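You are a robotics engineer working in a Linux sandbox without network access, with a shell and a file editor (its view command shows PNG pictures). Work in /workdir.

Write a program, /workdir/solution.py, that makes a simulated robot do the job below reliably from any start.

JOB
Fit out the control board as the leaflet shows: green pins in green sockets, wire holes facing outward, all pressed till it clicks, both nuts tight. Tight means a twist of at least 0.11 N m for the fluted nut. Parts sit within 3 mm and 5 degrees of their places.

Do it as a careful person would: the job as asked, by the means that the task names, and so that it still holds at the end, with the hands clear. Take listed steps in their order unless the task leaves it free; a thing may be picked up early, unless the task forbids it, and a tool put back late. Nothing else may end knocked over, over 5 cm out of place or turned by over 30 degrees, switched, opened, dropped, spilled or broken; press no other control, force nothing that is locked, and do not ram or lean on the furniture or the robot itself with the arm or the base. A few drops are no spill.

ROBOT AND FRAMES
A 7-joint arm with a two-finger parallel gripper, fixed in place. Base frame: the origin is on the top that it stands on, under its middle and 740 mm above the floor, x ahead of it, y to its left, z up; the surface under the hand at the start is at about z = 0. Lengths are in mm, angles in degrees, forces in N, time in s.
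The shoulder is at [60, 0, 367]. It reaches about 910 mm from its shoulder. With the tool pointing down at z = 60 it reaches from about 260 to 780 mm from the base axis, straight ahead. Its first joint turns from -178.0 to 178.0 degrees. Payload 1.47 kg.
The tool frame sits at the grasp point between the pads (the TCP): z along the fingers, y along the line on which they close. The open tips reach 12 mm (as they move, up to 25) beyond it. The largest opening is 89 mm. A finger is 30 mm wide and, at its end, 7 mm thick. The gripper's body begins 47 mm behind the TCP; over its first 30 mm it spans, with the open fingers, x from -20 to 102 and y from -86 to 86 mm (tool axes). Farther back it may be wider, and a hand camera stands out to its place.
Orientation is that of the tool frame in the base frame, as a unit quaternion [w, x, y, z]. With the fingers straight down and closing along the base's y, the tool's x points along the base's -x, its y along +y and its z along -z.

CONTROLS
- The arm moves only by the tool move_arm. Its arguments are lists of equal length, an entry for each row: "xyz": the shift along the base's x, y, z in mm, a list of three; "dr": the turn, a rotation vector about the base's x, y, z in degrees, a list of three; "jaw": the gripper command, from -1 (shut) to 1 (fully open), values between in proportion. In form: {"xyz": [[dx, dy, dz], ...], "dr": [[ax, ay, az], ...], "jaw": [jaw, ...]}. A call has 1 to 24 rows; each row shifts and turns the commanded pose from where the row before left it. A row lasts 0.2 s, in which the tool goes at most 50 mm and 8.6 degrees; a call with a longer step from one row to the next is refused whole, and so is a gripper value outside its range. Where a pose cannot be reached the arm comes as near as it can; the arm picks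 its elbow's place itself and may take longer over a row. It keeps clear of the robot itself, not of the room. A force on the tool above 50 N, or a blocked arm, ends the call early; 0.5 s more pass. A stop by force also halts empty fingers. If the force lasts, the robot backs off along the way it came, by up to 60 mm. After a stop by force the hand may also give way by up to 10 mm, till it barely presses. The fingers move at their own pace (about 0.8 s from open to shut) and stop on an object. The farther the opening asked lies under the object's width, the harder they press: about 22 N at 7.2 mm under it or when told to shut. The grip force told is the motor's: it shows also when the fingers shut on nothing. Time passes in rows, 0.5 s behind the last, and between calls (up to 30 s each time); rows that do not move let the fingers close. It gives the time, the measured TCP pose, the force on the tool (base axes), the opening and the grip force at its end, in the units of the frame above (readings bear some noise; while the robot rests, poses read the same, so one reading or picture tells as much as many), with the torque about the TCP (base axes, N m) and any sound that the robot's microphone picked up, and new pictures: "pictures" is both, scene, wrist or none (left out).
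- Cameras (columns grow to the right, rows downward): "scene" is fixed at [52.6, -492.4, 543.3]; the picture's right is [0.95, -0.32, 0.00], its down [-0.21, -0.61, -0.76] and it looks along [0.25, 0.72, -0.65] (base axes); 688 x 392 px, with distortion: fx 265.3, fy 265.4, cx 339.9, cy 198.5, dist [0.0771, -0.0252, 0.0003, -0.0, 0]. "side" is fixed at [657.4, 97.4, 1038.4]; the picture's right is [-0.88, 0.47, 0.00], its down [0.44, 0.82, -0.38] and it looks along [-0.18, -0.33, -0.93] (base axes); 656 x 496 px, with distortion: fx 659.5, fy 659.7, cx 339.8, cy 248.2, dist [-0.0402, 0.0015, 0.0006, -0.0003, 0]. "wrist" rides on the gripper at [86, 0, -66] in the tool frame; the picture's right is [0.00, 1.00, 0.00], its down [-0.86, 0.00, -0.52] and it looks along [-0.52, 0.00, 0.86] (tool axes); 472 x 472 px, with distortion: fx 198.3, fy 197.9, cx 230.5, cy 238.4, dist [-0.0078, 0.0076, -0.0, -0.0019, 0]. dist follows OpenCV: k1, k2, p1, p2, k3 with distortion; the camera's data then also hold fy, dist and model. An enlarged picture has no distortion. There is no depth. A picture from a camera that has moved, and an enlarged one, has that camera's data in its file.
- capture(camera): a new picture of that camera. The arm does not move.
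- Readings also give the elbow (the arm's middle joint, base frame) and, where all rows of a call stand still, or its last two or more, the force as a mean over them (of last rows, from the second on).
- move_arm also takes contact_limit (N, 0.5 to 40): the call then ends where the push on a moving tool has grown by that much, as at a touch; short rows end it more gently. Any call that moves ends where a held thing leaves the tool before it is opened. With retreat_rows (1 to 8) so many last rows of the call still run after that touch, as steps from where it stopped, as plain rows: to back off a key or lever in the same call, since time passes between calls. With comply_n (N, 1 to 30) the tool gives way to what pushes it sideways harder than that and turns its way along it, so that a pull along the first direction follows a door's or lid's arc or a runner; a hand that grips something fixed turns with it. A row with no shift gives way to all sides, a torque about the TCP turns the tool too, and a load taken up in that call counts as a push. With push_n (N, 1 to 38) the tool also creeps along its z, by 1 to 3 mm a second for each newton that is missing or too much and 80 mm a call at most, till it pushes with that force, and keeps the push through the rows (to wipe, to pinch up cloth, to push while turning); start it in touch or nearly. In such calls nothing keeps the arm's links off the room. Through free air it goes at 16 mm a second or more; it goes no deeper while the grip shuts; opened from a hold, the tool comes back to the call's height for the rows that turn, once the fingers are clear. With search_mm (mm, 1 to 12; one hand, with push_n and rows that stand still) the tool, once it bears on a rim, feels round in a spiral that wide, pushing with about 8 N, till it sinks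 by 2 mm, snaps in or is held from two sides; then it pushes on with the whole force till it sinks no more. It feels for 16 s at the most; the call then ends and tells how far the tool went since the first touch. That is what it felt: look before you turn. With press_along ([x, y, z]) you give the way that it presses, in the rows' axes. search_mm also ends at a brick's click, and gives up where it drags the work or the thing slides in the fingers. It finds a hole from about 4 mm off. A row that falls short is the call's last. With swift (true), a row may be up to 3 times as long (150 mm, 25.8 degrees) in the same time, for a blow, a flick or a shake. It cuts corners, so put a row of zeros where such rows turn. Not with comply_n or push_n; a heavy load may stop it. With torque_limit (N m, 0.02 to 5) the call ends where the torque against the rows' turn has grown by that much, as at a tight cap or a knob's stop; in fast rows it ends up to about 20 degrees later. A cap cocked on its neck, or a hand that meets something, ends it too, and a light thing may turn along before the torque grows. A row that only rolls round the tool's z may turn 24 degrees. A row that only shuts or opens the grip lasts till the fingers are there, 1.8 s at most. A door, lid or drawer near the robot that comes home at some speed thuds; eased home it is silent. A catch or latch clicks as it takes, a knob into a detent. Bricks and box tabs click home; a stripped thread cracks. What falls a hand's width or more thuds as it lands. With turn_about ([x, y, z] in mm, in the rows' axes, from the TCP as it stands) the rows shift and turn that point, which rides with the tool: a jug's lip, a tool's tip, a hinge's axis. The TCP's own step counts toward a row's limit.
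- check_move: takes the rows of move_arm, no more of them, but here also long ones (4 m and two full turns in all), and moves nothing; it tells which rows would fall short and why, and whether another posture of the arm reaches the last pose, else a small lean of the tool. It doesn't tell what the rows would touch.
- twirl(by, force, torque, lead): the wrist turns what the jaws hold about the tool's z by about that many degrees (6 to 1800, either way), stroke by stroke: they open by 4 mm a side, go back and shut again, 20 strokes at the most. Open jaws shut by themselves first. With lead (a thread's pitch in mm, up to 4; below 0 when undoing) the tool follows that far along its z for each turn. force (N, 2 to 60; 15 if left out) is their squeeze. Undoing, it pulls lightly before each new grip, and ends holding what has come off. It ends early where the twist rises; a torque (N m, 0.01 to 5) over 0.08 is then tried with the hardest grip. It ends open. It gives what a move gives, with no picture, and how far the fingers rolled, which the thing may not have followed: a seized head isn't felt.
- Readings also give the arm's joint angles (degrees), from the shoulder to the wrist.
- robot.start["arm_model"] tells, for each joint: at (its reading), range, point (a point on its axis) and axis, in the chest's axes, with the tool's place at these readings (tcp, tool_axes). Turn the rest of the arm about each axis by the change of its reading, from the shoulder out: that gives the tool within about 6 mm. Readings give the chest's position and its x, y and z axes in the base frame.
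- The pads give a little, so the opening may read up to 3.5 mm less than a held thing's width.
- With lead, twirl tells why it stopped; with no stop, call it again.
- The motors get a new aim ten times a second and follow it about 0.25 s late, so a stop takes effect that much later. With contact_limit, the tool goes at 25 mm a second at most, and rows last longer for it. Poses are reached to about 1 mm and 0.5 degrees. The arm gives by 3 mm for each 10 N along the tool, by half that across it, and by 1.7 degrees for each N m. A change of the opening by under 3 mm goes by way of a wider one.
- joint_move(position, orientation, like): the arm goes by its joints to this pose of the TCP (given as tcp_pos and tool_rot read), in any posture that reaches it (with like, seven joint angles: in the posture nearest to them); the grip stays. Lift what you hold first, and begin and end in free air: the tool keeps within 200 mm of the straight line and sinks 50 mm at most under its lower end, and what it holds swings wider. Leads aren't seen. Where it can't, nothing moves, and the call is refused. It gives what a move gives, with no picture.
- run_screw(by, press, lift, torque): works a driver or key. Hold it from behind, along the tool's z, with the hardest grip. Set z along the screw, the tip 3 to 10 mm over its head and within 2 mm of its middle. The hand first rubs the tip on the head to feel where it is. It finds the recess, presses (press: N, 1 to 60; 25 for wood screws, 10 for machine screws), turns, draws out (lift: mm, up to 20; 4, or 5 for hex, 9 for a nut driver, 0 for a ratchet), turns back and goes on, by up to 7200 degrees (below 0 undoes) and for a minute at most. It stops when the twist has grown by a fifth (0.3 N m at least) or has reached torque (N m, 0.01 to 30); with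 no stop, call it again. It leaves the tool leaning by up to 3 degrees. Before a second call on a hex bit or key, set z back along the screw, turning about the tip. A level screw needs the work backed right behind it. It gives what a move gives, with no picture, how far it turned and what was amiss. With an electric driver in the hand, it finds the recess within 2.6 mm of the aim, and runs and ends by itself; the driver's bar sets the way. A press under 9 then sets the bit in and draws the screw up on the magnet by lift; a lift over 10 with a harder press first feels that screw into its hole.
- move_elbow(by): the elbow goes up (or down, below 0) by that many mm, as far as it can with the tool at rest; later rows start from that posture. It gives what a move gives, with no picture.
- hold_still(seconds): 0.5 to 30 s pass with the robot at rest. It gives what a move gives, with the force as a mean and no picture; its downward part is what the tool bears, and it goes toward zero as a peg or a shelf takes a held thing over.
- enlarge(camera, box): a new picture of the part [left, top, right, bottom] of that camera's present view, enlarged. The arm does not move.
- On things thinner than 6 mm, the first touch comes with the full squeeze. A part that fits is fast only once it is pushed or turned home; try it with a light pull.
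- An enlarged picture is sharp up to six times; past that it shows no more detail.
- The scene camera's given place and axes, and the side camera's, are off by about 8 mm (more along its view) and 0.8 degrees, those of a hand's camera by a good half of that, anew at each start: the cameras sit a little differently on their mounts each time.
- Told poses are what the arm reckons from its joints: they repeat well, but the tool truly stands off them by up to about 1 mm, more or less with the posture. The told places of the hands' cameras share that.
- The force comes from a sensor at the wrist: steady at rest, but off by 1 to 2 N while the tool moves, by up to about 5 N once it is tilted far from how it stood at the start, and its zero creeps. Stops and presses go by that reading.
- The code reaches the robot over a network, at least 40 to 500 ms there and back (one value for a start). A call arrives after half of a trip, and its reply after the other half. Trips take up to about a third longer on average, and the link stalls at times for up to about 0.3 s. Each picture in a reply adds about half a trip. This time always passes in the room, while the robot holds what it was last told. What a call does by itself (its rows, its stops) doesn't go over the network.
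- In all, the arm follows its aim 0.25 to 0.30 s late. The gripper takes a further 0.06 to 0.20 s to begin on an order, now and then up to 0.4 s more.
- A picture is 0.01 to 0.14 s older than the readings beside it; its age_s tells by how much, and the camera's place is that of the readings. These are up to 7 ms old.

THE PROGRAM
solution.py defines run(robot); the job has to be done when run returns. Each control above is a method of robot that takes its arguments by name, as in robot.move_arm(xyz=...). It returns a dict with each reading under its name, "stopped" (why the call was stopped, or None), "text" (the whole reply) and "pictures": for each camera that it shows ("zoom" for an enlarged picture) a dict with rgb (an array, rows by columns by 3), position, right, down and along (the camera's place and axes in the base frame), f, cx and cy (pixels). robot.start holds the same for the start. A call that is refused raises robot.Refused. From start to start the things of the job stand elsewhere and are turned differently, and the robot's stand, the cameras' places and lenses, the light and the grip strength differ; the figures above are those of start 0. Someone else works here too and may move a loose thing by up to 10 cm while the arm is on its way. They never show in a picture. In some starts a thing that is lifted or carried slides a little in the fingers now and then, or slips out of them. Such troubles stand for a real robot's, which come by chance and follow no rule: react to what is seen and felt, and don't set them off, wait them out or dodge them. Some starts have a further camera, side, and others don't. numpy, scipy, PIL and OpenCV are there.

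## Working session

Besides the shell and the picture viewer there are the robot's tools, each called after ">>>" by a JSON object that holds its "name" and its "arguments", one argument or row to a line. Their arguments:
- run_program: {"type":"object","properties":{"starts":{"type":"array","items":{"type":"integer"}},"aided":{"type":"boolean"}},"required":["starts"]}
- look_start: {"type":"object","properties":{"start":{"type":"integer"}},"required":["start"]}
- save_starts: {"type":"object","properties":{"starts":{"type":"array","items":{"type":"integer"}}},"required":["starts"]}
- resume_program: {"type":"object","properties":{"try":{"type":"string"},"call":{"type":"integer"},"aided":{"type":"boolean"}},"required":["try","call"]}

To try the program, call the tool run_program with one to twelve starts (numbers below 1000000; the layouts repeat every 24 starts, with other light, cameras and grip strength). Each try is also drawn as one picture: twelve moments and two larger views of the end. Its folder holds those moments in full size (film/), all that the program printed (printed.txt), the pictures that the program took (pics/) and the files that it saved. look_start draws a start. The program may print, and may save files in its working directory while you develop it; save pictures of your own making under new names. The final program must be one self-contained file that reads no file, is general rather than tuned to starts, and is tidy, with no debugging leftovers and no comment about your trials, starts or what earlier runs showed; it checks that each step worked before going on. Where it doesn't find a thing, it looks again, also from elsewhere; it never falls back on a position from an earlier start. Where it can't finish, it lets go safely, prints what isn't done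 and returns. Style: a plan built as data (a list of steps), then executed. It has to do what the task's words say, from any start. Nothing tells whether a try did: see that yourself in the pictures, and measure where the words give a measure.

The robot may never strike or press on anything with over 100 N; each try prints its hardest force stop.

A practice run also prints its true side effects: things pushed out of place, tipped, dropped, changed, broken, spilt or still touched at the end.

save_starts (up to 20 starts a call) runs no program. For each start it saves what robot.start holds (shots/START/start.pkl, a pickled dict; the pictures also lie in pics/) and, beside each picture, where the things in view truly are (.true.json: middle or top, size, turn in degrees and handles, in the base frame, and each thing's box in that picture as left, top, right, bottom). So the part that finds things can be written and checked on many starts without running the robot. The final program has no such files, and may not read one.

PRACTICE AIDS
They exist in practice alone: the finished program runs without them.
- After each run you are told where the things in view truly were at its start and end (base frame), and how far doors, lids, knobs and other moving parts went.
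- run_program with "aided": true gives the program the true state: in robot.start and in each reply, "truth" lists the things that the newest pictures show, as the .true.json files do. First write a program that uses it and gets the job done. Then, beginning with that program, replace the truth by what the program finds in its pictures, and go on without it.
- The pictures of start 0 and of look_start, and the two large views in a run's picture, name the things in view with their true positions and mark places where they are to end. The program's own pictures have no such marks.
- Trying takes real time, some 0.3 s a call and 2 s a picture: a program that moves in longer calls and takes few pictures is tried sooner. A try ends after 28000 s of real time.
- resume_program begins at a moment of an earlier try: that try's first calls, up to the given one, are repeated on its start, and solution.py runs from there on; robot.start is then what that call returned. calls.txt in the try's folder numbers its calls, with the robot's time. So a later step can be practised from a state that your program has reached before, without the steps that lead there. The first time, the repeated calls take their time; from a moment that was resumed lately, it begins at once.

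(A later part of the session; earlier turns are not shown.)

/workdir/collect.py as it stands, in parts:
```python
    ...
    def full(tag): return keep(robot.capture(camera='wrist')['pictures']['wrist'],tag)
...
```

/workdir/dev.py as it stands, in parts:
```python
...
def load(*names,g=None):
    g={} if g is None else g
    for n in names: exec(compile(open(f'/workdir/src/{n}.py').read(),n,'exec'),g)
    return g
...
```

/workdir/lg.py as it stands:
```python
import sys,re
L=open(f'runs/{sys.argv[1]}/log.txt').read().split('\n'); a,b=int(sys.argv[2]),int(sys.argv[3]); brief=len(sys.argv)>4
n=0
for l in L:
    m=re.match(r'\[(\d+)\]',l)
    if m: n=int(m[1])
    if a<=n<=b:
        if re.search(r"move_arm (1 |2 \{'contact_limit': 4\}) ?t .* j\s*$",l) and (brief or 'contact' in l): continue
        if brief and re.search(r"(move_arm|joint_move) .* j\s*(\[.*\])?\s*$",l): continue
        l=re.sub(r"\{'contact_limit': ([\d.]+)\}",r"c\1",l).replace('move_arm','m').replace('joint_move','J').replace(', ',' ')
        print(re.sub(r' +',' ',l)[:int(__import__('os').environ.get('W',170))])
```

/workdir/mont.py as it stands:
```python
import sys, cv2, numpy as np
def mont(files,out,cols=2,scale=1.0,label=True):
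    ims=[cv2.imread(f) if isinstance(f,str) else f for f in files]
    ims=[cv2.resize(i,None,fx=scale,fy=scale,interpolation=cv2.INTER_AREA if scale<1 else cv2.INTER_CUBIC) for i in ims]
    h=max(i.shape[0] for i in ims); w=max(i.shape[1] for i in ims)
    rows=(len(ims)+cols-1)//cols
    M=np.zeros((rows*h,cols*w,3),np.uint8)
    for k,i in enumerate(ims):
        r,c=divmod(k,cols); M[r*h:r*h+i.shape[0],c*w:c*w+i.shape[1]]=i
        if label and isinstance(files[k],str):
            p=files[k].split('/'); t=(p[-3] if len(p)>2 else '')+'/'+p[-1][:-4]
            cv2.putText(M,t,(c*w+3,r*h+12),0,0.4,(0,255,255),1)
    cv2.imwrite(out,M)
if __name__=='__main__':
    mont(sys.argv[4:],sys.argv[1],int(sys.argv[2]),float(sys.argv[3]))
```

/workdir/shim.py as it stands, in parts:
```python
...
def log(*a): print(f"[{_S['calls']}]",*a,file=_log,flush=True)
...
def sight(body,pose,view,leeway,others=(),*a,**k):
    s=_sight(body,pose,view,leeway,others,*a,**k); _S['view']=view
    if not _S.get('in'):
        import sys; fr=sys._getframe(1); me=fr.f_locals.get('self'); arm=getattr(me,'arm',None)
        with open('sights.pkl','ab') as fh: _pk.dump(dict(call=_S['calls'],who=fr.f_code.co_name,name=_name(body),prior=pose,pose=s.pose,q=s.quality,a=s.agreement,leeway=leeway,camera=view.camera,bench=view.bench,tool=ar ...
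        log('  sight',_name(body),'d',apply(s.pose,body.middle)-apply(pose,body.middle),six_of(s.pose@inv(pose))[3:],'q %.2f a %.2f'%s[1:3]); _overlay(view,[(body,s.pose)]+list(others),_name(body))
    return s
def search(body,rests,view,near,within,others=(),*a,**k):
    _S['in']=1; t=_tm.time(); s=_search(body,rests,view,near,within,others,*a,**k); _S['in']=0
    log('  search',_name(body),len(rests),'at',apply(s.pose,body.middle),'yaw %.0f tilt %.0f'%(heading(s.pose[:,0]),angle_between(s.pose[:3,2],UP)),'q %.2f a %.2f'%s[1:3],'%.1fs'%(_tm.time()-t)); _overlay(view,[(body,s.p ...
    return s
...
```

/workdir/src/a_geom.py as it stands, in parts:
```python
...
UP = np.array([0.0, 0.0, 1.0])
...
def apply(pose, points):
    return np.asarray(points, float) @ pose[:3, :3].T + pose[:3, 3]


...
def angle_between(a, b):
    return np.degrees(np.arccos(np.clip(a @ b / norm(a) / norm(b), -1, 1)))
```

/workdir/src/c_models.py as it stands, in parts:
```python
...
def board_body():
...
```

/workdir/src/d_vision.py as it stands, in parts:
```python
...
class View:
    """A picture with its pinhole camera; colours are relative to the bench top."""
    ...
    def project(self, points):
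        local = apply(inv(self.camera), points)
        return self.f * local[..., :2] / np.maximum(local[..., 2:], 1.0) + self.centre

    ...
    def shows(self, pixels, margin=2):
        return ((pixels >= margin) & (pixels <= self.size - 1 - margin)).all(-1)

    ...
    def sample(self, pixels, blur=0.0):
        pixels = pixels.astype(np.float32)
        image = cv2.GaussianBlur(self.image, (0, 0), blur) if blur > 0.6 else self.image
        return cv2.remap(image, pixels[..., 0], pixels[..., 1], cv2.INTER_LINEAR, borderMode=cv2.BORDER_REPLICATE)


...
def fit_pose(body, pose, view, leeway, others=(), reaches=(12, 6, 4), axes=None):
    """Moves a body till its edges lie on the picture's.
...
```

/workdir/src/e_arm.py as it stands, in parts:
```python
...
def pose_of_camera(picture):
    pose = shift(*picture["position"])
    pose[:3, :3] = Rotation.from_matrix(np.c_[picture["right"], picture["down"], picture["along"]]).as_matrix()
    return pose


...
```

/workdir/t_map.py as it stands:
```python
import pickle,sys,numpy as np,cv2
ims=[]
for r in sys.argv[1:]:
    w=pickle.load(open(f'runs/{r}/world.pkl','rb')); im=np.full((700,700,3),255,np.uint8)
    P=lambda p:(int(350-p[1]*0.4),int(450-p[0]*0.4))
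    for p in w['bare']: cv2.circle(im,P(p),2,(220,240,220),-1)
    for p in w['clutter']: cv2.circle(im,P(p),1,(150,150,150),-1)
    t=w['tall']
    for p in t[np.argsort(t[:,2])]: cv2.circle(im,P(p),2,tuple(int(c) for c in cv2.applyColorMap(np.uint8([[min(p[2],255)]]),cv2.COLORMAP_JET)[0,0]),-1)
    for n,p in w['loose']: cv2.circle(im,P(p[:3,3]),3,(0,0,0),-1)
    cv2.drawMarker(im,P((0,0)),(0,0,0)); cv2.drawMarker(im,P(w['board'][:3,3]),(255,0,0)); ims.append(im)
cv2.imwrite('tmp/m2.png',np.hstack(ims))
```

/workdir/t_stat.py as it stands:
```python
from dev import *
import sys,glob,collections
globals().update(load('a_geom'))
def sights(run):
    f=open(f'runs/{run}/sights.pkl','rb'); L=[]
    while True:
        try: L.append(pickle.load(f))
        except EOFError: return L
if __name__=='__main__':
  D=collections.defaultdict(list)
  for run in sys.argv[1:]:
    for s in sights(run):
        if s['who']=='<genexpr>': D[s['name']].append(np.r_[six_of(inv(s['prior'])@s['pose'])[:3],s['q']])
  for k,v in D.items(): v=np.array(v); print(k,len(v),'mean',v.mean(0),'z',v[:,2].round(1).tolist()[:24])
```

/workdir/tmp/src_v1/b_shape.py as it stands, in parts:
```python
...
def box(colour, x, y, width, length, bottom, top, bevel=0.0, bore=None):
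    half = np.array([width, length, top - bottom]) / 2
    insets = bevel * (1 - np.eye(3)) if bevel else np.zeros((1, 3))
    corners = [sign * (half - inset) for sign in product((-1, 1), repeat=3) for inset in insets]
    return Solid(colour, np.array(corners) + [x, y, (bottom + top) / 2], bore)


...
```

```bash
cd /workdir && cat > t_board2.py <<'E'
from dev import *
globals().update(load('a_geom','b_colour','b_shape','c_models','d_vision','d_find','e_arm'))
BOARD=board_body(); cal=pickle.load(open('data/cal.pkl','rb'))
V=[]
for s in range(12):
    out,truth,st=pickle.load(open(f'data/{s}.pkl','rb')); D,B,bench=cal[s]
    for p in out:
        if p['tag'][0]=='board':
            v=View(p,pose_of_camera(p)@D,bench); V.append((s,v,fit_pose(BOARD,B,v,[2,2,2,.3,.3,.5],reaches=(5,4,3)).pose))
for name,(x,y,w,l) in dict(drv=(-6.35,-9,2.2,11),drv2=(47.65,-9,2.2,11),radio=(63.65,-60,2.2,11),radiob=(76.35,-60,2.2,11),term=(-44,-60,7.6,5.6),fuse=(16,-60,3.1,10)).items():
    sc=[]; zs=np.arange(22.5,27.1,0.25)
    for z in zs:
        P=np.dstack([*np.meshgrid(np.arange(x-w-.5,x+w+.5,.2),np.arange(y-l,y+l,.2))]); P=np.dstack([P,np.full(P.shape[:2],z)])
        ims=np.array([np.log(v.sample(v.project(apply(B,P)))).mean(-1) for s,v,B in V if v.shows(v.project(apply(B,P))).all()])
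        m=ims.mean(0); sc.append(np.abs(np.diff(m,axis=1)).mean()+np.abs(np.diff(m,axis=0)).mean())
    sc=np.array(sc); print(name,len(ims),zs[sc.argmax()],(100*sc/sc.max()).round().astype(int))
E
python3 t_board2.py
```

```text
drv 48 23.75 [ 81  87  93  97  99 100  98  95  90  83  77  70  64  57  52  48  43  39  37]
drv2 48 23.5 [ 80  87  94  98 100 100  98  95  91  86  81  75  70  64  56  48  39  33  30]
radio 48 23.75 [ 69  77  86  93  98 100  99  97  94  91  87  84  80  75  68  59  50  42  36]
radiob 37 23.75 [ 70  79  87  94  98 100  99  97  95  92  89  86  82  76  69  60  53  45  39]
term 48 24.25 [ 84  87  90  93  96  98  99 100 100  99  98  96  93  90  86  82  78  73  69]
fuse 48 24.0 [ 82  87  91  95  97  99 100  99  98  96  94  92  90  87  85  83  80  77  74]
```

```bash
cd /workdir && W=200 python3 lg.py 020_start2 243 308 b | grep -vE "slide|search " | sed 's/stopped in row//'; echo; W=180 python3 lg.py 020_start1 397 504 b | grep -vE "slide|sight|look_again flip|check_hold" ; echo;  W=180 python3 lg.py 020_start4 212 235 b | grep -vE "slide|look_again flip|check_hold"
```

```text
[248] -- check_hold TRUE axis driver d [-2.19 0.35 -0.34] yaw -84.0 tilt 1 3s
[249] sight BOARD d [0.52 1.31 0.09] [-0.01 -0.14 -0.01] q 0.77 a 0.84
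[251] -- check_hold TRUE axis driver d [-2.28 0.55 -0.03] yaw -85.0 tilt 0 3s
[252] sight BOARD d [ 0.14 -0.16 -0.13] [ 0.04 -0.23 -0.04] q 0.66 a 0.73
[255] -- line_up home 56.9 30s
[256] m 18 c9 t 345.5 [269.8 407.2 58.1] F [0.3 0.8 1.4] w 14.0 20.1 j  16: TOUCH 
[257] -- check_hold TRUE axis driver d [-1.98 0.43 -0.59] yaw -85.0 tilt 0 3s
[264] sight BOARD d [-1.57 -0.66 -0.18] [ 0.04 -0.02 0.07] q 0.83 a 0.73
[267] m 21 c14 t 369.3 [270.7 411.2 62.2] F [0.3 -0.3 0.7] w 0.0 21.9 j  19: TOUCH 
[269] !! press_home TROUBLE the part did not click home
[269] !! attempt TROUBLE the part did not click home
[273] sight BOARD d [ 0.37 0.46 -0.33] [ 0.01 -0.08 -0.05] q 0.80 a 0.66
[273] -- recover 3s
[273] -- choose driver in Z: at [269.25 410.52 28.66] lean 0/0 w 13.9 area 87 0s
[277] sight BOARD d [ 0.64 -0.32 -0.32] [-0.02 -0.11 0.06] q 0.77 a 0.71
[278] sight AXIS_DRIVER d [ 1.21 3.96 -0. ] [0. 0. 0.49] q 0.74 a 0.83
[278] sight AXIS_DRIVER d [-0.03 1.21 -2.4 ] [0.5 0.23 0.42] q 0.87 a 0.84
[278] -- look_again flip q 0.86/0.73 a 0.84/0.45 yaw -82 TRUE axis driver d [-2.13 -0.36 0.74] yaw -82.0 tilt 0 3s
[278] -- choose driver in Z: at [271.13 415.36 26.26] lean 1/0 w 13.9 area 87 0s
[282] sight BOARD d [-0.06 0.04 -0.19] [-0.03 -0.1 0. ] q 0.78 a 0.72
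[283] sight AXIS_DRIVER d [-0.04 -0.05 -0. ] [0. 0. 0.02] q 0.87 a 0.81
[283] sight AXIS_DRIVER d [-0.02 0.1 -0.22] [-0.18 -0.02 0.02] q 0.87 a 0.81
[283] -- look_again flip q 0.87/0.76 a 0.81/0.43 yaw -82 TRUE axis driver d [-2.09 -0.33 0.61] yaw -82.0 tilt 0 3s
[285] sight AXIS_DRIVER d [ 0.17 -0.11 0. ] [-0. 0. -0.06] q 0.87 a 0.84
[285] -- look_again flip q 0.87/0.78 a 0.84/0.52 yaw -82 TRUE axis driver d [-2.26 -0.22 0.61] yaw -82.0 tilt 0 1s
[291] sight AXIS_DRIVER d [ 0.29 0.07 -0. ] [0. 0. 0.15] q 0.80 a 0.80
[291] -- close_on vs plan [ 0.42 -0.31 0.11 -0. 0.05 -0.15] marks 472 z 15.4 TRUE axis driver d [-2.02 -0.65 0.61] yaw -82.0 tilt 0 4s
[296] -- check_hold TRUE axis driver d [-2.02 -0.38 0.53] yaw -83.0 tilt 0 2s
[297] sight BOARD d [ 0.01 -0.14 -0.15] [ 0.05 -0. -0.01] q 0.80 a 0.78
[299] -- check_hold TRUE axis driver d [-2.36 -0.89 0.11] yaw -82.0 tilt 0 2s
[300] sight BOARD d [-0.06 0.03 -0.17] [ 0.03 0. -0.01] q 0.73 a 0.74
[302] -- line_up home 53.7 12s
[303] m 17 c9 t 427.3 [269.4 407.1 54.4] F [0.4 -0.3 -0.3] w 14.0 20.3 j  14: TOUCH {'heard': 'snap'} 
[307] sight BOARD d [-0.15 -0. -0.33] [0.05 0.01 0.01] q 0.80 a 0.76
[308] sight AXIS_DRIVER d [-0.04 0.02 0.1 ] [0.17 0.06 0.09] q 0.84 a 0.84
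[308] -- attempt DONE driver in Z 44s
[308] -- choose driver in E0: at [139.02 584.82 11.46] lean 0/0 w 8.9 area 136 0s

[397] -- attempt DONE terminal block in BED 42s
[397] -- choose terminal block in HOT: at [ 587.76 -146.89 12.1 ] lean 0/0 w 11.9 area 196 0s
[401] search ORANGE_TERMINAL 1 at [ 587.81 -146.39 12.01] yaw 119 tilt 0 q 0.84 a 0.83 0.3s
[403] !! look_again TROUBLE the orange terminal block is not where it was expected
[403] !! attempt TROUBLE the orange terminal block is not where it was expected
[414] search ORANGE_TERMINAL 5 at [672.36 -97.04 6.51] yaw 107 tilt 90 q 0.66 a 1.00 0.7s
[414] -- seek orange terminal block 3s
[414] -- recover 8s
[414] -- choose terminal block in HOT: at [672.36 -97.04 6.51] lean 0/0 w 15.4 area 134 STAGE 1s
[418] search ORANGE_TERMINAL 1 at [671.39 -97.72 12.11] yaw 105 tilt 0 q 0.37 a 0.79 0.4s
[424] m 8 c2.5 t 554.2 [675.7 -96.3 25.3] F [-0.1 0.0 0.6] w 22.8 0.0 j stopped in row 8: TOUCH 
[427] -- close_on vs plan [ 0.02 0.4 -0.94 0. 0.05 0.48] marks 132 z 6.4 TRUE terminal block d [ 1.13 -0.47 -0.34] yaw 105.0 tilt 90 4s
[435] m 15 c2.5 t 577.0 [596.1 9.5 25.3] F [0.0 0.0 0.5] w 15.6 19.8 j stopped in row 12: TOUCH 
[439] search ORANGE_TERMINAL 1 at [591.18 9.4 12.1 ] yaw 90 tilt 0 q 0.36 a 0.77 0.2s
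[439] -- set_down 12s
[439] -- choose terminal block in HOT: at [592. 9.92 6.5 ] lean 30/60 w 15.4 area 52 STAGE 0s
[443] search ORANGE_TERMINAL 1 at [608.01 9.29 12.08] yaw -88 tilt 0 q 0.31 a 0.40 0.2s
[448] m 9 c2.5 t 597.5 [607.0 10.4 29.5] F [0.5 0.5 0.4] w 22.4 0.1 j stopped in row 6: TOUCH 
[451] -- close_on vs plan [ 3.12 0.02 -3.05 -0.02 -0.34 -0.03] marks 114 z 7.3 TRUE terminal block d [-2.22 -0.61 -1.26] yaw 90.0 tilt 90 3s
[459] m 15 c2.5 t 617.2 [484.8 27.9 26.2] F [-0.1 2.2 2.5] w 15.6 20.3 j stopped in row 8: TOUCH 
[463] search ORANGE_TERMINAL 1 at [472.33 7.91 12.08] yaw -30 tilt 0 q 0.85 a 0.92 0.6s
[463] -- set_down 11s
[463] -- choose terminal block in HOT: at [472.34 7.91 12.1 ] lean 0/0 w 15.4 area 77 0s
[467] search ORANGE_TERMINAL 1 at [472.39 7.99 11.95] yaw -30 tilt 0 q 0.89 a 0.88 0.3s
[474] -- close_on vs plan [ 0.51 0.31 0.36 0. -0.05 -0.52] marks 268 z 0.5 TRUE terminal block d [ 0.37 0.19 -0.1 ] yaw -30.0 tilt 0 3s
[487] -- line_up home 46.7 15s
[488] m 20 c9 t 661.7 [512.6 -288.1 49.0] F [0.1 0.1 1.2] w 15.6 20.6 j stopped in row 17: TOUCH 
[500] m 24 c14 t 683.9 [514.0 -272.5 63.9] F [-0.5 0.0 1.3] w 0.0 22.3 j stopped in row 24: TOUCH {'heard': 'snap'} 
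[502] -- press_home 10s
[504] -- attempt DONE terminal block in HOT 91s
[504] -- choose fuse in 15A: at [362.7 -20.95 2.99] lean 0/0 w 18.8 area 36 STAGE 0s

[212] sight AXIS_DRIVER d [0. 0.07 0.29] [ 0.11 -0.36 -0.19] q 0.76 a 0.86
[212] -- attempt DONE driver in X 35s
[212] -- choose driver in Y: at [ 459.9 -382.67 11.5 ] lean 15/15 w 8.9 area 97 0s
[216] sight AXIS_DRIVER d [ 0.33 -1.38 0. ] [-0. 0. 0.13] q 0.76 a 0.73
[216] search AXIS_DRIVER 1 at [ 460.26 -384.16 11.42] yaw 25 tilt 0 q 0.77 a 0.73 0.6s
[216] sight AXIS_DRIVER d [ 0.25 -0.6 -0.68] [-0.99 0.02 -0.16] q 0.78 a 0.73
[218] sight AXIS_DRIVER d [-0.35 -0.07 -0. ] [ 0. -0. -0.03] q 0.01 a -0.98
[218] !! look_again TROUBLE the axis driver is not where it was expected
[218] !! attempt TROUBLE the axis driver is not where it was expected
[224] sight BOARD d [-0.17 0.36 0.86] [-0.09 -0.04 -0.04] q 0.75 a 0.76
[229] search AXIS_DRIVER 6 at [ 556.28 -373. 11.49] yaw 29 tilt 0 q 0.80 a 0.61 2.7s
[229] -- seek axis driver 6s
[229] -- recover 11s
[229] -- choose driver in Y: at [ 618.89 -254.62 11.51] lean 0/0 w 13.9 area 87 0s
[233] sight AXIS_DRIVER d [-0.14 -1.12 -0. ] [-0. 0. 0.] q 0.80 a 0.82
[233] search AXIS_DRIVER 1 at [ 618.75 -255.74 11.51] yaw 81 tilt 0 q 0.79 a 0.81 0.5s
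[233] sight AXIS_DRIVER d [0.02 0.11 0.28] [-0.6 0.19 -0.09] q 0.78 a 0.81
[235] sight AXIS_DRIVER d [-0.2 -0.12 0. ] [-0. 0. 0.11] q 0.80 a 0.75
```

```bash
cd /workdir && cat > t_ins.py <<'E'
import sys,re
for run in sys.argv[1:]:
    out=[]; cur=''
    for l in open(f'runs/{run}/log.txt'):
        if '-- line_up' in l: home=float(re.search(r'home ([\d.]+)',l)[1]); cur+=' |'
        m=re.search(r"move_arm \d+ \{'(contact_limit': (?:9|10|11|12|14|20|5|4.5)|push_n': \d+, 'search)[^}]*\} t \S+ \[(\S+), (\S+), (\S+)\]",l)
        if m and cur and 'row' in l and ('push' in m[1] or cur.endswith('|') or float(m[1].split()[-1])>5.5):
            went=re.search(r"first touch': (\[.*?\])",l)
            cur+=(' S'+(went[1].replace(' ','') if went else '') if 'push' in m[1] else ' c'+m[1].split()[-1])+('' if '14' in m[1] or '20' in m[1] else '@%.1f'%(float(m[4])-home))
        if 'heard' in l: cur+='*'+re.search(r"'heard': '(.*?)'",l)[1]
        if 'attempt TROUBLE' in l: cur+=' !!'
        if 'DONE' in l: out.append(l.split('DONE')[1].rsplit(' ',1)[0].replace('terminal block in','T').replace('driver in','D').replace('fuse in','F')+cur); cur=''
    print(run,';'.join(out))
E
python3 t_ins.py 020_start0 020_start1 020_start2 020_start4
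```

```text
020_start0  D X | c9@0.8*snap; D Y | c9@0.5*snap; D Z | c9@6.4 S[-0.6,0.9,-5.1]@1.3*snap*pop !!*snap*pop !! | c9@-0.4*snap; D E0 | c9@0.8*snap; D E1 | c9@0.2*snap; T IN | c9@6.9 S[-0.7,0.6,-4.6]@1.9 c14*snap; T BED | c9@1.6 c14*snap; T HOT | c9@2.6 c14*snap; F 15A | c9@3.3 c14*snap; F 10A | c9@2.9*snap; radio module | c9@4.4 S[0.3,2.3,-2.8]@1.4*snap; first spacer | c5@0.4; second spacer | c5@46.1 S[2.3,-0.5,-46.6]@-0.5; fan bracket | c5@-0.1
020_start1  D X | c9@0.9*snap; D Y | c9@1.3*snap; D Z | c9@0.8*snap; D E0 | c9@0.8*snap; D E1 | c9@0.9*snap; T IN | c9@2.4 c14*snap; T BED | c9@3.5 c14*snap; T HOT !! | c9@2.3 c14*snap; F 15A | c9@3.7*snap; F 10A | c9@3.8*snap
020_start2  D X | c9@1.1*snap; D Y | c9@1.2*snap; D Z | c9@1.2 c14 !! | c9@0.7*snap; D E0 | c9@1.2*snap; D E1 | c9@0.8*snap; T IN | c9@2.1 c14*snap
020_start4  D X | c9@-0.5*snap; D Y !! | c9@-0.6*snap; D Z | c9@-0.8*snap; D E0 | c9@-0.8*snap; D E1 | c9@-0.7*snap; T IN | c9@0.9 c14*snap; T BED | c9@0.5 c14*snap; T HOT | c9@1.6 c14*snap; F 15A | c9@3.1 c14*snap; F 10A*pop | c9@3.1 c14*snap; radio module | c9@4.0 S[0.0,-0.1,-3.1]@0.6*snap; first spacer | c5@-1.0; second spacer | c5@31.8; fan bracket | c5@-1.1; first nut |; second nut |; fan | c9@-0.6*snap
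```

```bash
cd /workdir && grep -c "HEARD" runs/020_start*/log.txt; sed -n '/^\[229\]/,/^\[268\]/p' runs/020_start2/log.txt | grep -vE "search|look_again" | sed 's/stopped in row//; s/move_arm/m/; s/contact_limit//; s/  */ /g' | cut -c1-170 | tail -n +12; echo; n=$(grep -n "'pop'" runs/020_start4/log.txt | head -1 | cut -d: -f1); sed -n "$((n-14)),$((n+3))p" runs/020_start4/log.txt | sed 's/stopped in row//; s/move_arm/m/; s/contact_limit//; s/  */ /g' | cut -c1-190; R=runs/020_start2; python3 mont.py tmp/m.png 4 0.9 $R/v02{4[0-9],5[1-7],64,78}_*.jpg 2>/dev/null || ls $R | grep v02[4-7]
```

```text
runs/020_start0/log.txt:0
runs/020_start1/log.txt:0
runs/020_start2/log.txt:0
runs/020_start4/log.txt:0
[239] sight AXIS_DRIVER d [-0.24 -0.87 -0. ] [-0.01 -0.03 3. ] q 0.79 a 0.83
[239] -- close_on vs plan [ 1.59 -0.42 -0.74 -1.48 0.31 -2.61] marks 829 z 0.5 TRUE axis driver d [-1.93 0.26 -0.45] yaw -110.0 tilt 1 4s
[240] m 6 {'': 8} t 299.5 [319.7, 747.2, 59.4] F [0.2, -0.2, -0.4] w 14.4 19.6 j 
[241] m 6 t 301.5 [307.5, 714.3, 119.8] F [0.2, -0.3, -0.4] w 14.4 20.0 j 
[242] joint_move REFUSED it found no way there; nothing moved
[243] m 24 t 307.6 [320.1, 653.4, 130.1] F [0.1, 0.3, 0.0] w 14.0 19.9 j 
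[244] m 24 t 313.2 [317.0, 590.7, 154.5] F [0.2, 0.2, -0.4] w 14.0 20.6 j 
[245] m 24 t 318.9 [303.7, 511.8, 165.9] F [0.2, 0.2, -0.5] w 14.0 19.4 j 
[246] m 24 t 324.4 [281.1, 408.0, 148.1] F [0.4, 0.3, -0.2] w 14.0 19.9 j 
[247] m 8 t 326.9 [272.7, 370.3, 137.6] F [0.2, 0.1, -0.3] w 14.0 19.8 j 
[248] slide [ 0.19 0. -0.23] pitch -0.5 gain 0.011 n 829 2.1s
[248] -- check_hold TRUE axis driver d [-2.19 0.35 -0.34] yaw -84.0 tilt 1 3s
[249] sight BOARD d [0.52 1.31 0.09] [-0.01 -0.14 -0.01] q 0.77 a 0.84
[250] m 17 {'': 4} t 334.4 [268.2, 405.3, 70.4] F [0.2, -0.1, -0.6] w 14.0 19.6 j 
[251] slide [ 0.19 0. -0.23] pitch -0.5 gain 0.009 n 829 2.3s
[251] -- check_hold TRUE axis driver d [-2.28 0.55 -0.03] yaw -85.0 tilt 0 3s
[252] sight BOARD d [ 0.14 -0.16 -0.13] [ 0.04 -0.23 -0.04] q 0.66 a 0.73
[253] m 3 {'': 4} t 339.1 [268.8, 405.9, 64.8] F [0.7, 0.2, -0.7] w 14.0 20.0 j 
[254] m 2 {'': 4} t 340.3 [271.2, 405.3, 64.9] F [0.2, 0.2, -0.2] w 14.0 19.6 j 
[255] m 2 {'': 4} t 341.5 [270.1, 406.0, 64.8] F [0.5, 0.2, -0.4] w 14.0 20.3 j 
[255] -- line_up home 56.9 30s
[256] m 18 {'': 9} t 345.5 [269.8, 407.2, 58.1] F [0.3, 0.8, 1.4] w 14.0 20.1 j 16: TOUCH 
[257] slide [-0.06 0. -0.05] pitch -0.5 gain 0.041 n 829 2.4s
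[257] -- check_hold TRUE axis driver d [-1.98 0.43 -0.59] yaw -85.0 tilt 0 3s
[258] m 1 t 349.1 [269.6, 406.6, 57.5] F [0.1, 0.0, -0.4] w 21.2 0.2 j 
[259] m 6 {'': 8} t 351.1 [270.9, 394.5, 79.0] F [0.2, 0.1, -0.2] w 21.2 0.1 j 
[260] m 4 t 352.7 [272.5, 371.1, 137.9] F [0.2, 0.0, -0.6] w 21.2 0.0 j 
[261] m 1 t 354.5 [272.3, 370.9, 137.7] F [0.3, 0.2, -0.3] w 0.0 21.6 j 
[262] joint_move t 357.4 [269.9, 410.5, 154.5] F [0.3, -0.1, -0.5] w 0.0 21.5 j [ 63 15 0 130 0 35 -34] 
[263] m 1 t 358.4 [270.0, 410.3, 154.3] F [0.2, 0.2, -0.6] w 0.0 21.4 j 
[264] sight BOARD d [-1.57 -0.66 -0.18] [ 0.04 -0.02 0.07] q 0.83 a 0.73
[265] m 18 {'': 4} t 363.5 [269.8, 409.0, 74.4] F [0.4, 0.1, -0.6] w 0.0 21.3 j 
[266] m 2 {'': 4} t 364.8 [270.4, 410.4, 72.5] F [0.4, -0.1, -0.3] w 0.0 21.5 j 
[267] m 21 {'': 14} t 369.3 [270.7, 411.2, 62.2] F [0.3, -0.3, 0.7] w 0.0 21.9 j 19: TOUCH 
[268] m 6 {'': 8} t 371.2 [270.5, 410.4, 86.3] F [0.3, -0.3, -0.5] w 0.0 21.4 j 

[574] sight BOARD d [0.48 0.88 0.6 ] [-0.05 0.03 -0.05] q 0.63 a 0.78
[575] sight RED_FUSE d [-0.28 0.24 0. ] [-0. -0. 0.26] q 0.87 a 0.86
[575] search RED_FUSE 1 at [ 514.37 -214.16 3. ] yaw -175 tilt 90 q 0.00 a -1.00 0.1s
[575] sight RED_FUSE d [-0. 0.29 0.55] [-0.97 -0.62 0.15] q 0.91 a 0.86
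[575] -- look_again TRUE flat fuse d [ 0.49 -0.88 -0.82] yaw 14.0 tilt 90 1s
[576] m 12 {'': 4} t 833.7 [522.2, -152.7, 59.0] F [0.1, -1.9, 0.9] w 25.9 0.1 j 
[577] sight RED_FUSE d [-0.23 -0.23 0. ] [-0. -0. -0.01] q 0.93 a 0.87
[577] -- look_again TRUE flat fuse d [ 0.72 -0.65 -0.82] yaw 14.0 tilt 90 1s
[578] m 7 {'': 4} t 836.0 [523.3, -177.1, 47.7] F [0.3, -1.9, 1.0] w 25.9 0.0 j 
[579] m 2 {'': 4} t 837.1 [522.0, -177.1, 47.8] F [0.9, -1.7, 0.9] w 25.9 0.1 j 
[580] m 6 {'': 2.5} t 839.0 [522.1, -177.2, 43.7] F [0.5, -1.8, 1.1] w 25.9 0.0 j 
[581] m 1 t 840.8 [522.3, -176.3, 43.7] F [2.8, -2.5, 0.9] w 18.9 25.5 j 
[582] sight RED_FUSE d [ 0.09 -0.02 0. ] [-0. 0. -0.15] q 0.82 a 0.86
[582] -- close_on vs plan [ 1.29 -0.16 0.4 -0.13 0.15 0.07] marks 118 z 42.8 TRUE flat fuse d [-0.09 -0.63 -0.82] yaw -5.0 tilt 90 5s
[583] m 6 {'': 8} t 842.9 [521.4, -176.8, 63.7] F [0.2, -1.8, 0.8] w 18.9 25.7 j {'heard': 'pop'} 
[584] m 6 t 844.8 [521.7, -115.7, 99.1] F [0.2, -2.0, 0.7] w 18.9 25.8 j 
[585] joint_move t 849.2 [365.8, -208.6, 285.2] F [0.3, 0.0, 0.6] w 18.9 25.4 j [-33 -16 -1 141 0 55 1] 
[586] m 1 t 850.1 [365.7, -208.5, 284.8] F [0.3, 0.1, 0.7] w 18.9 25.9 j 
```

```bash
cd /workdir
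cat > t_x.py <<'E'
from t_stat import *
D=collections.defaultdict(list)
for run in sys.argv[1:]:
    L=sights(run)
    for i,s in enumerate(L):
        if s['who']=='close_on':
            near=L[i-1]; T=s['tool'][:3,:3]; lean=angle_between(T[:,2],-UP)
            h=T[:,0]*[1,1,0]; h/=norm(h); d=(s['pose']-s['prior'])[:3,3]; d2=(near['pose']-near['prior'])[:3,3]
            D[s['name'].split('_')[-1],round(s['opening']),int(round(lean/15)*15)].append((d2@h,d@h,d@T[:,1],s['q']))
for k,v in sorted(D.items()): v=np.array(v); print(k,len(v),'near-hover x',v[:,0].round(1).tolist()[:9],'grip-near x',v[:,1].round(1).tolist()[:9],'y %.1f'%v[:,2].std(),'q %.2f'%v[:,3].mean())
E
python3 t_x.py 020_start0 020_start1 020_start2 020_start4
```

```text
('BRACKET', 46, 0) 2 near-hover x [-0.3, -0.1] grip-near x [0.4, -0.4] y 0.0 q 0.54
('DRIVER', 9, 0) 10 near-hover x [-0.2, 0.2, -0.1, 0.2, 0.2, 0.1, 0.1, -0.2, -0.1] grip-near x [0.3, 0.2, 0.0, 0.2, 0.1, 0.1, -0.1, -0.0, -0.6] y 0.1 q 0.74
('DRIVER', 9, 15) 1 near-hover x [0.1] grip-near x [-0.1] y 0.0 q 0.71
('DRIVER', 14, 0) 11 near-hover x [0.2, 0.1, -0.0, -0.4, 0.0, -0.1, 0.3, 0.2, 0.1] grip-near x [-0.1, 0.0, -0.3, -0.4, -0.0, 0.6, 0.4, -0.3, -0.0] y 0.2 q 0.76
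('DRIVER', 14, 30) 1 near-hover x [0.4] grip-near x [0.9] y 0.0 q 0.79
('FAN', 40, 0) 1 near-hover x [-0.2] grip-near x [-0.1] y 0.0 q 0.68
('FUSE', 19, 0) 6 near-hover x [-0.2, 0.0, 0.1, -0.0, -0.1, -0.5] grip-near x [-0.3, -0.3, -0.2, 0.1, -0.0, 0.0] y 0.1 q 0.73
('FUSE', 19, 60) 6 near-hover x [-0.4, -0.1, -0.2, -0.0, -0.5, 0.2] grip-near x [-0.0, -0.2, 0.2, 0.0, 0.3, 0.0] y 0.0 q 0.70
('NUT', 21, 0) 9 near-hover x [0.1, 0.5, 0.3, 0.1, -0.0, -0.1, 0.0, -0.5, -0.0] grip-near x [-0.3, 1.1, -0.4, -0.6, 0.2, -0.3, 0.0, -0.6, -0.5] y 0.0 q 0.70
('RADIO', 17, 15) 1 near-hover x [-0.3] grip-near x [-0.2] y 0.0 q 0.64
('RADIO', 25, 0) 2 near-hover x [0.2, -0.2] grip-near x [-0.1, -0.1] y 0.0 q 0.72
('RADIO', 25, 15) 8 near-hover x [0.3, 0.3, 0.8, 0.7, 0.2, 0.7, 0.5, 0.4] grip-near x [-0.0, 0.9, -0.1, 0.0, 0.6, 0.7, 0.1, 0.3] y 0.0 q 0.73
('SPACER', 14, 0) 3 near-hover x [0.2, -0.1, -0.4] grip-near x [0.3, -0.8, -0.4] y 0.1 q 0.54
('SPACER', 14, 30) 1 near-hover x [-1.9] grip-near x [-0.7] y 0.0 q 0.50
('TERMINAL', 12, 0) 4 near-hover x [-0.1, 0.1, -0.6, -0.1] grip-near x [0.6, 0.1, -0.3, -0.4] y 0.1 q 0.63
('TERMINAL', 12, 15) 1 near-hover x [0.1] grip-near x [0.0] y 0.0 q 0.49
('TERMINAL', 16, 0) 6 near-hover x [-0.2, -0.0, 0.5, 0.1, 0.6, -0.2] grip-near x [0.3, 0.3, -0.3, 0.3, 0.1, -0.0] y 0.2 q 0.66
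('TERMINAL', 16, 30) 1 near-hover x [-0.1] grip-near x [0.9] y 0.0 q 0.52
```

```bash
cd /workdir && ls && wc -l src/*.py
```

```text
__pycache__
ba.py
build.py
collect.py
data
dev.py
lg.py
lib.py
log.txt
mech.py
mont.py
ortho.py
pics
pm.py
runs
shim.py
shots
solution.py
src
start0
steps.txt
t_board.py
t_board2.py
t_cal.py
t_col.py
t_find.py
t_ins.py
t_k.py
t_map.py
t_plan.py
t_stat.py
t_steps.py
t_stereo.py
t_survey.py
t_world.py
t_x.py
tmp
   62 src/a_geom.py
   29 src/b_colour.py
   68 src/b_shape.py
  115 src/c_models.py
  110 src/d_find.py
  159 src/d_vision.py
  139 src/e_arm.py
   60 src/f_eye.py
  105 src/g_kinds.py
  191 src/h_room.py
  266 src/i_scout.py
  176 src/j_hand.py
  192 src/k_fit.py
   48 src/l_plan.py
 1720 total
```

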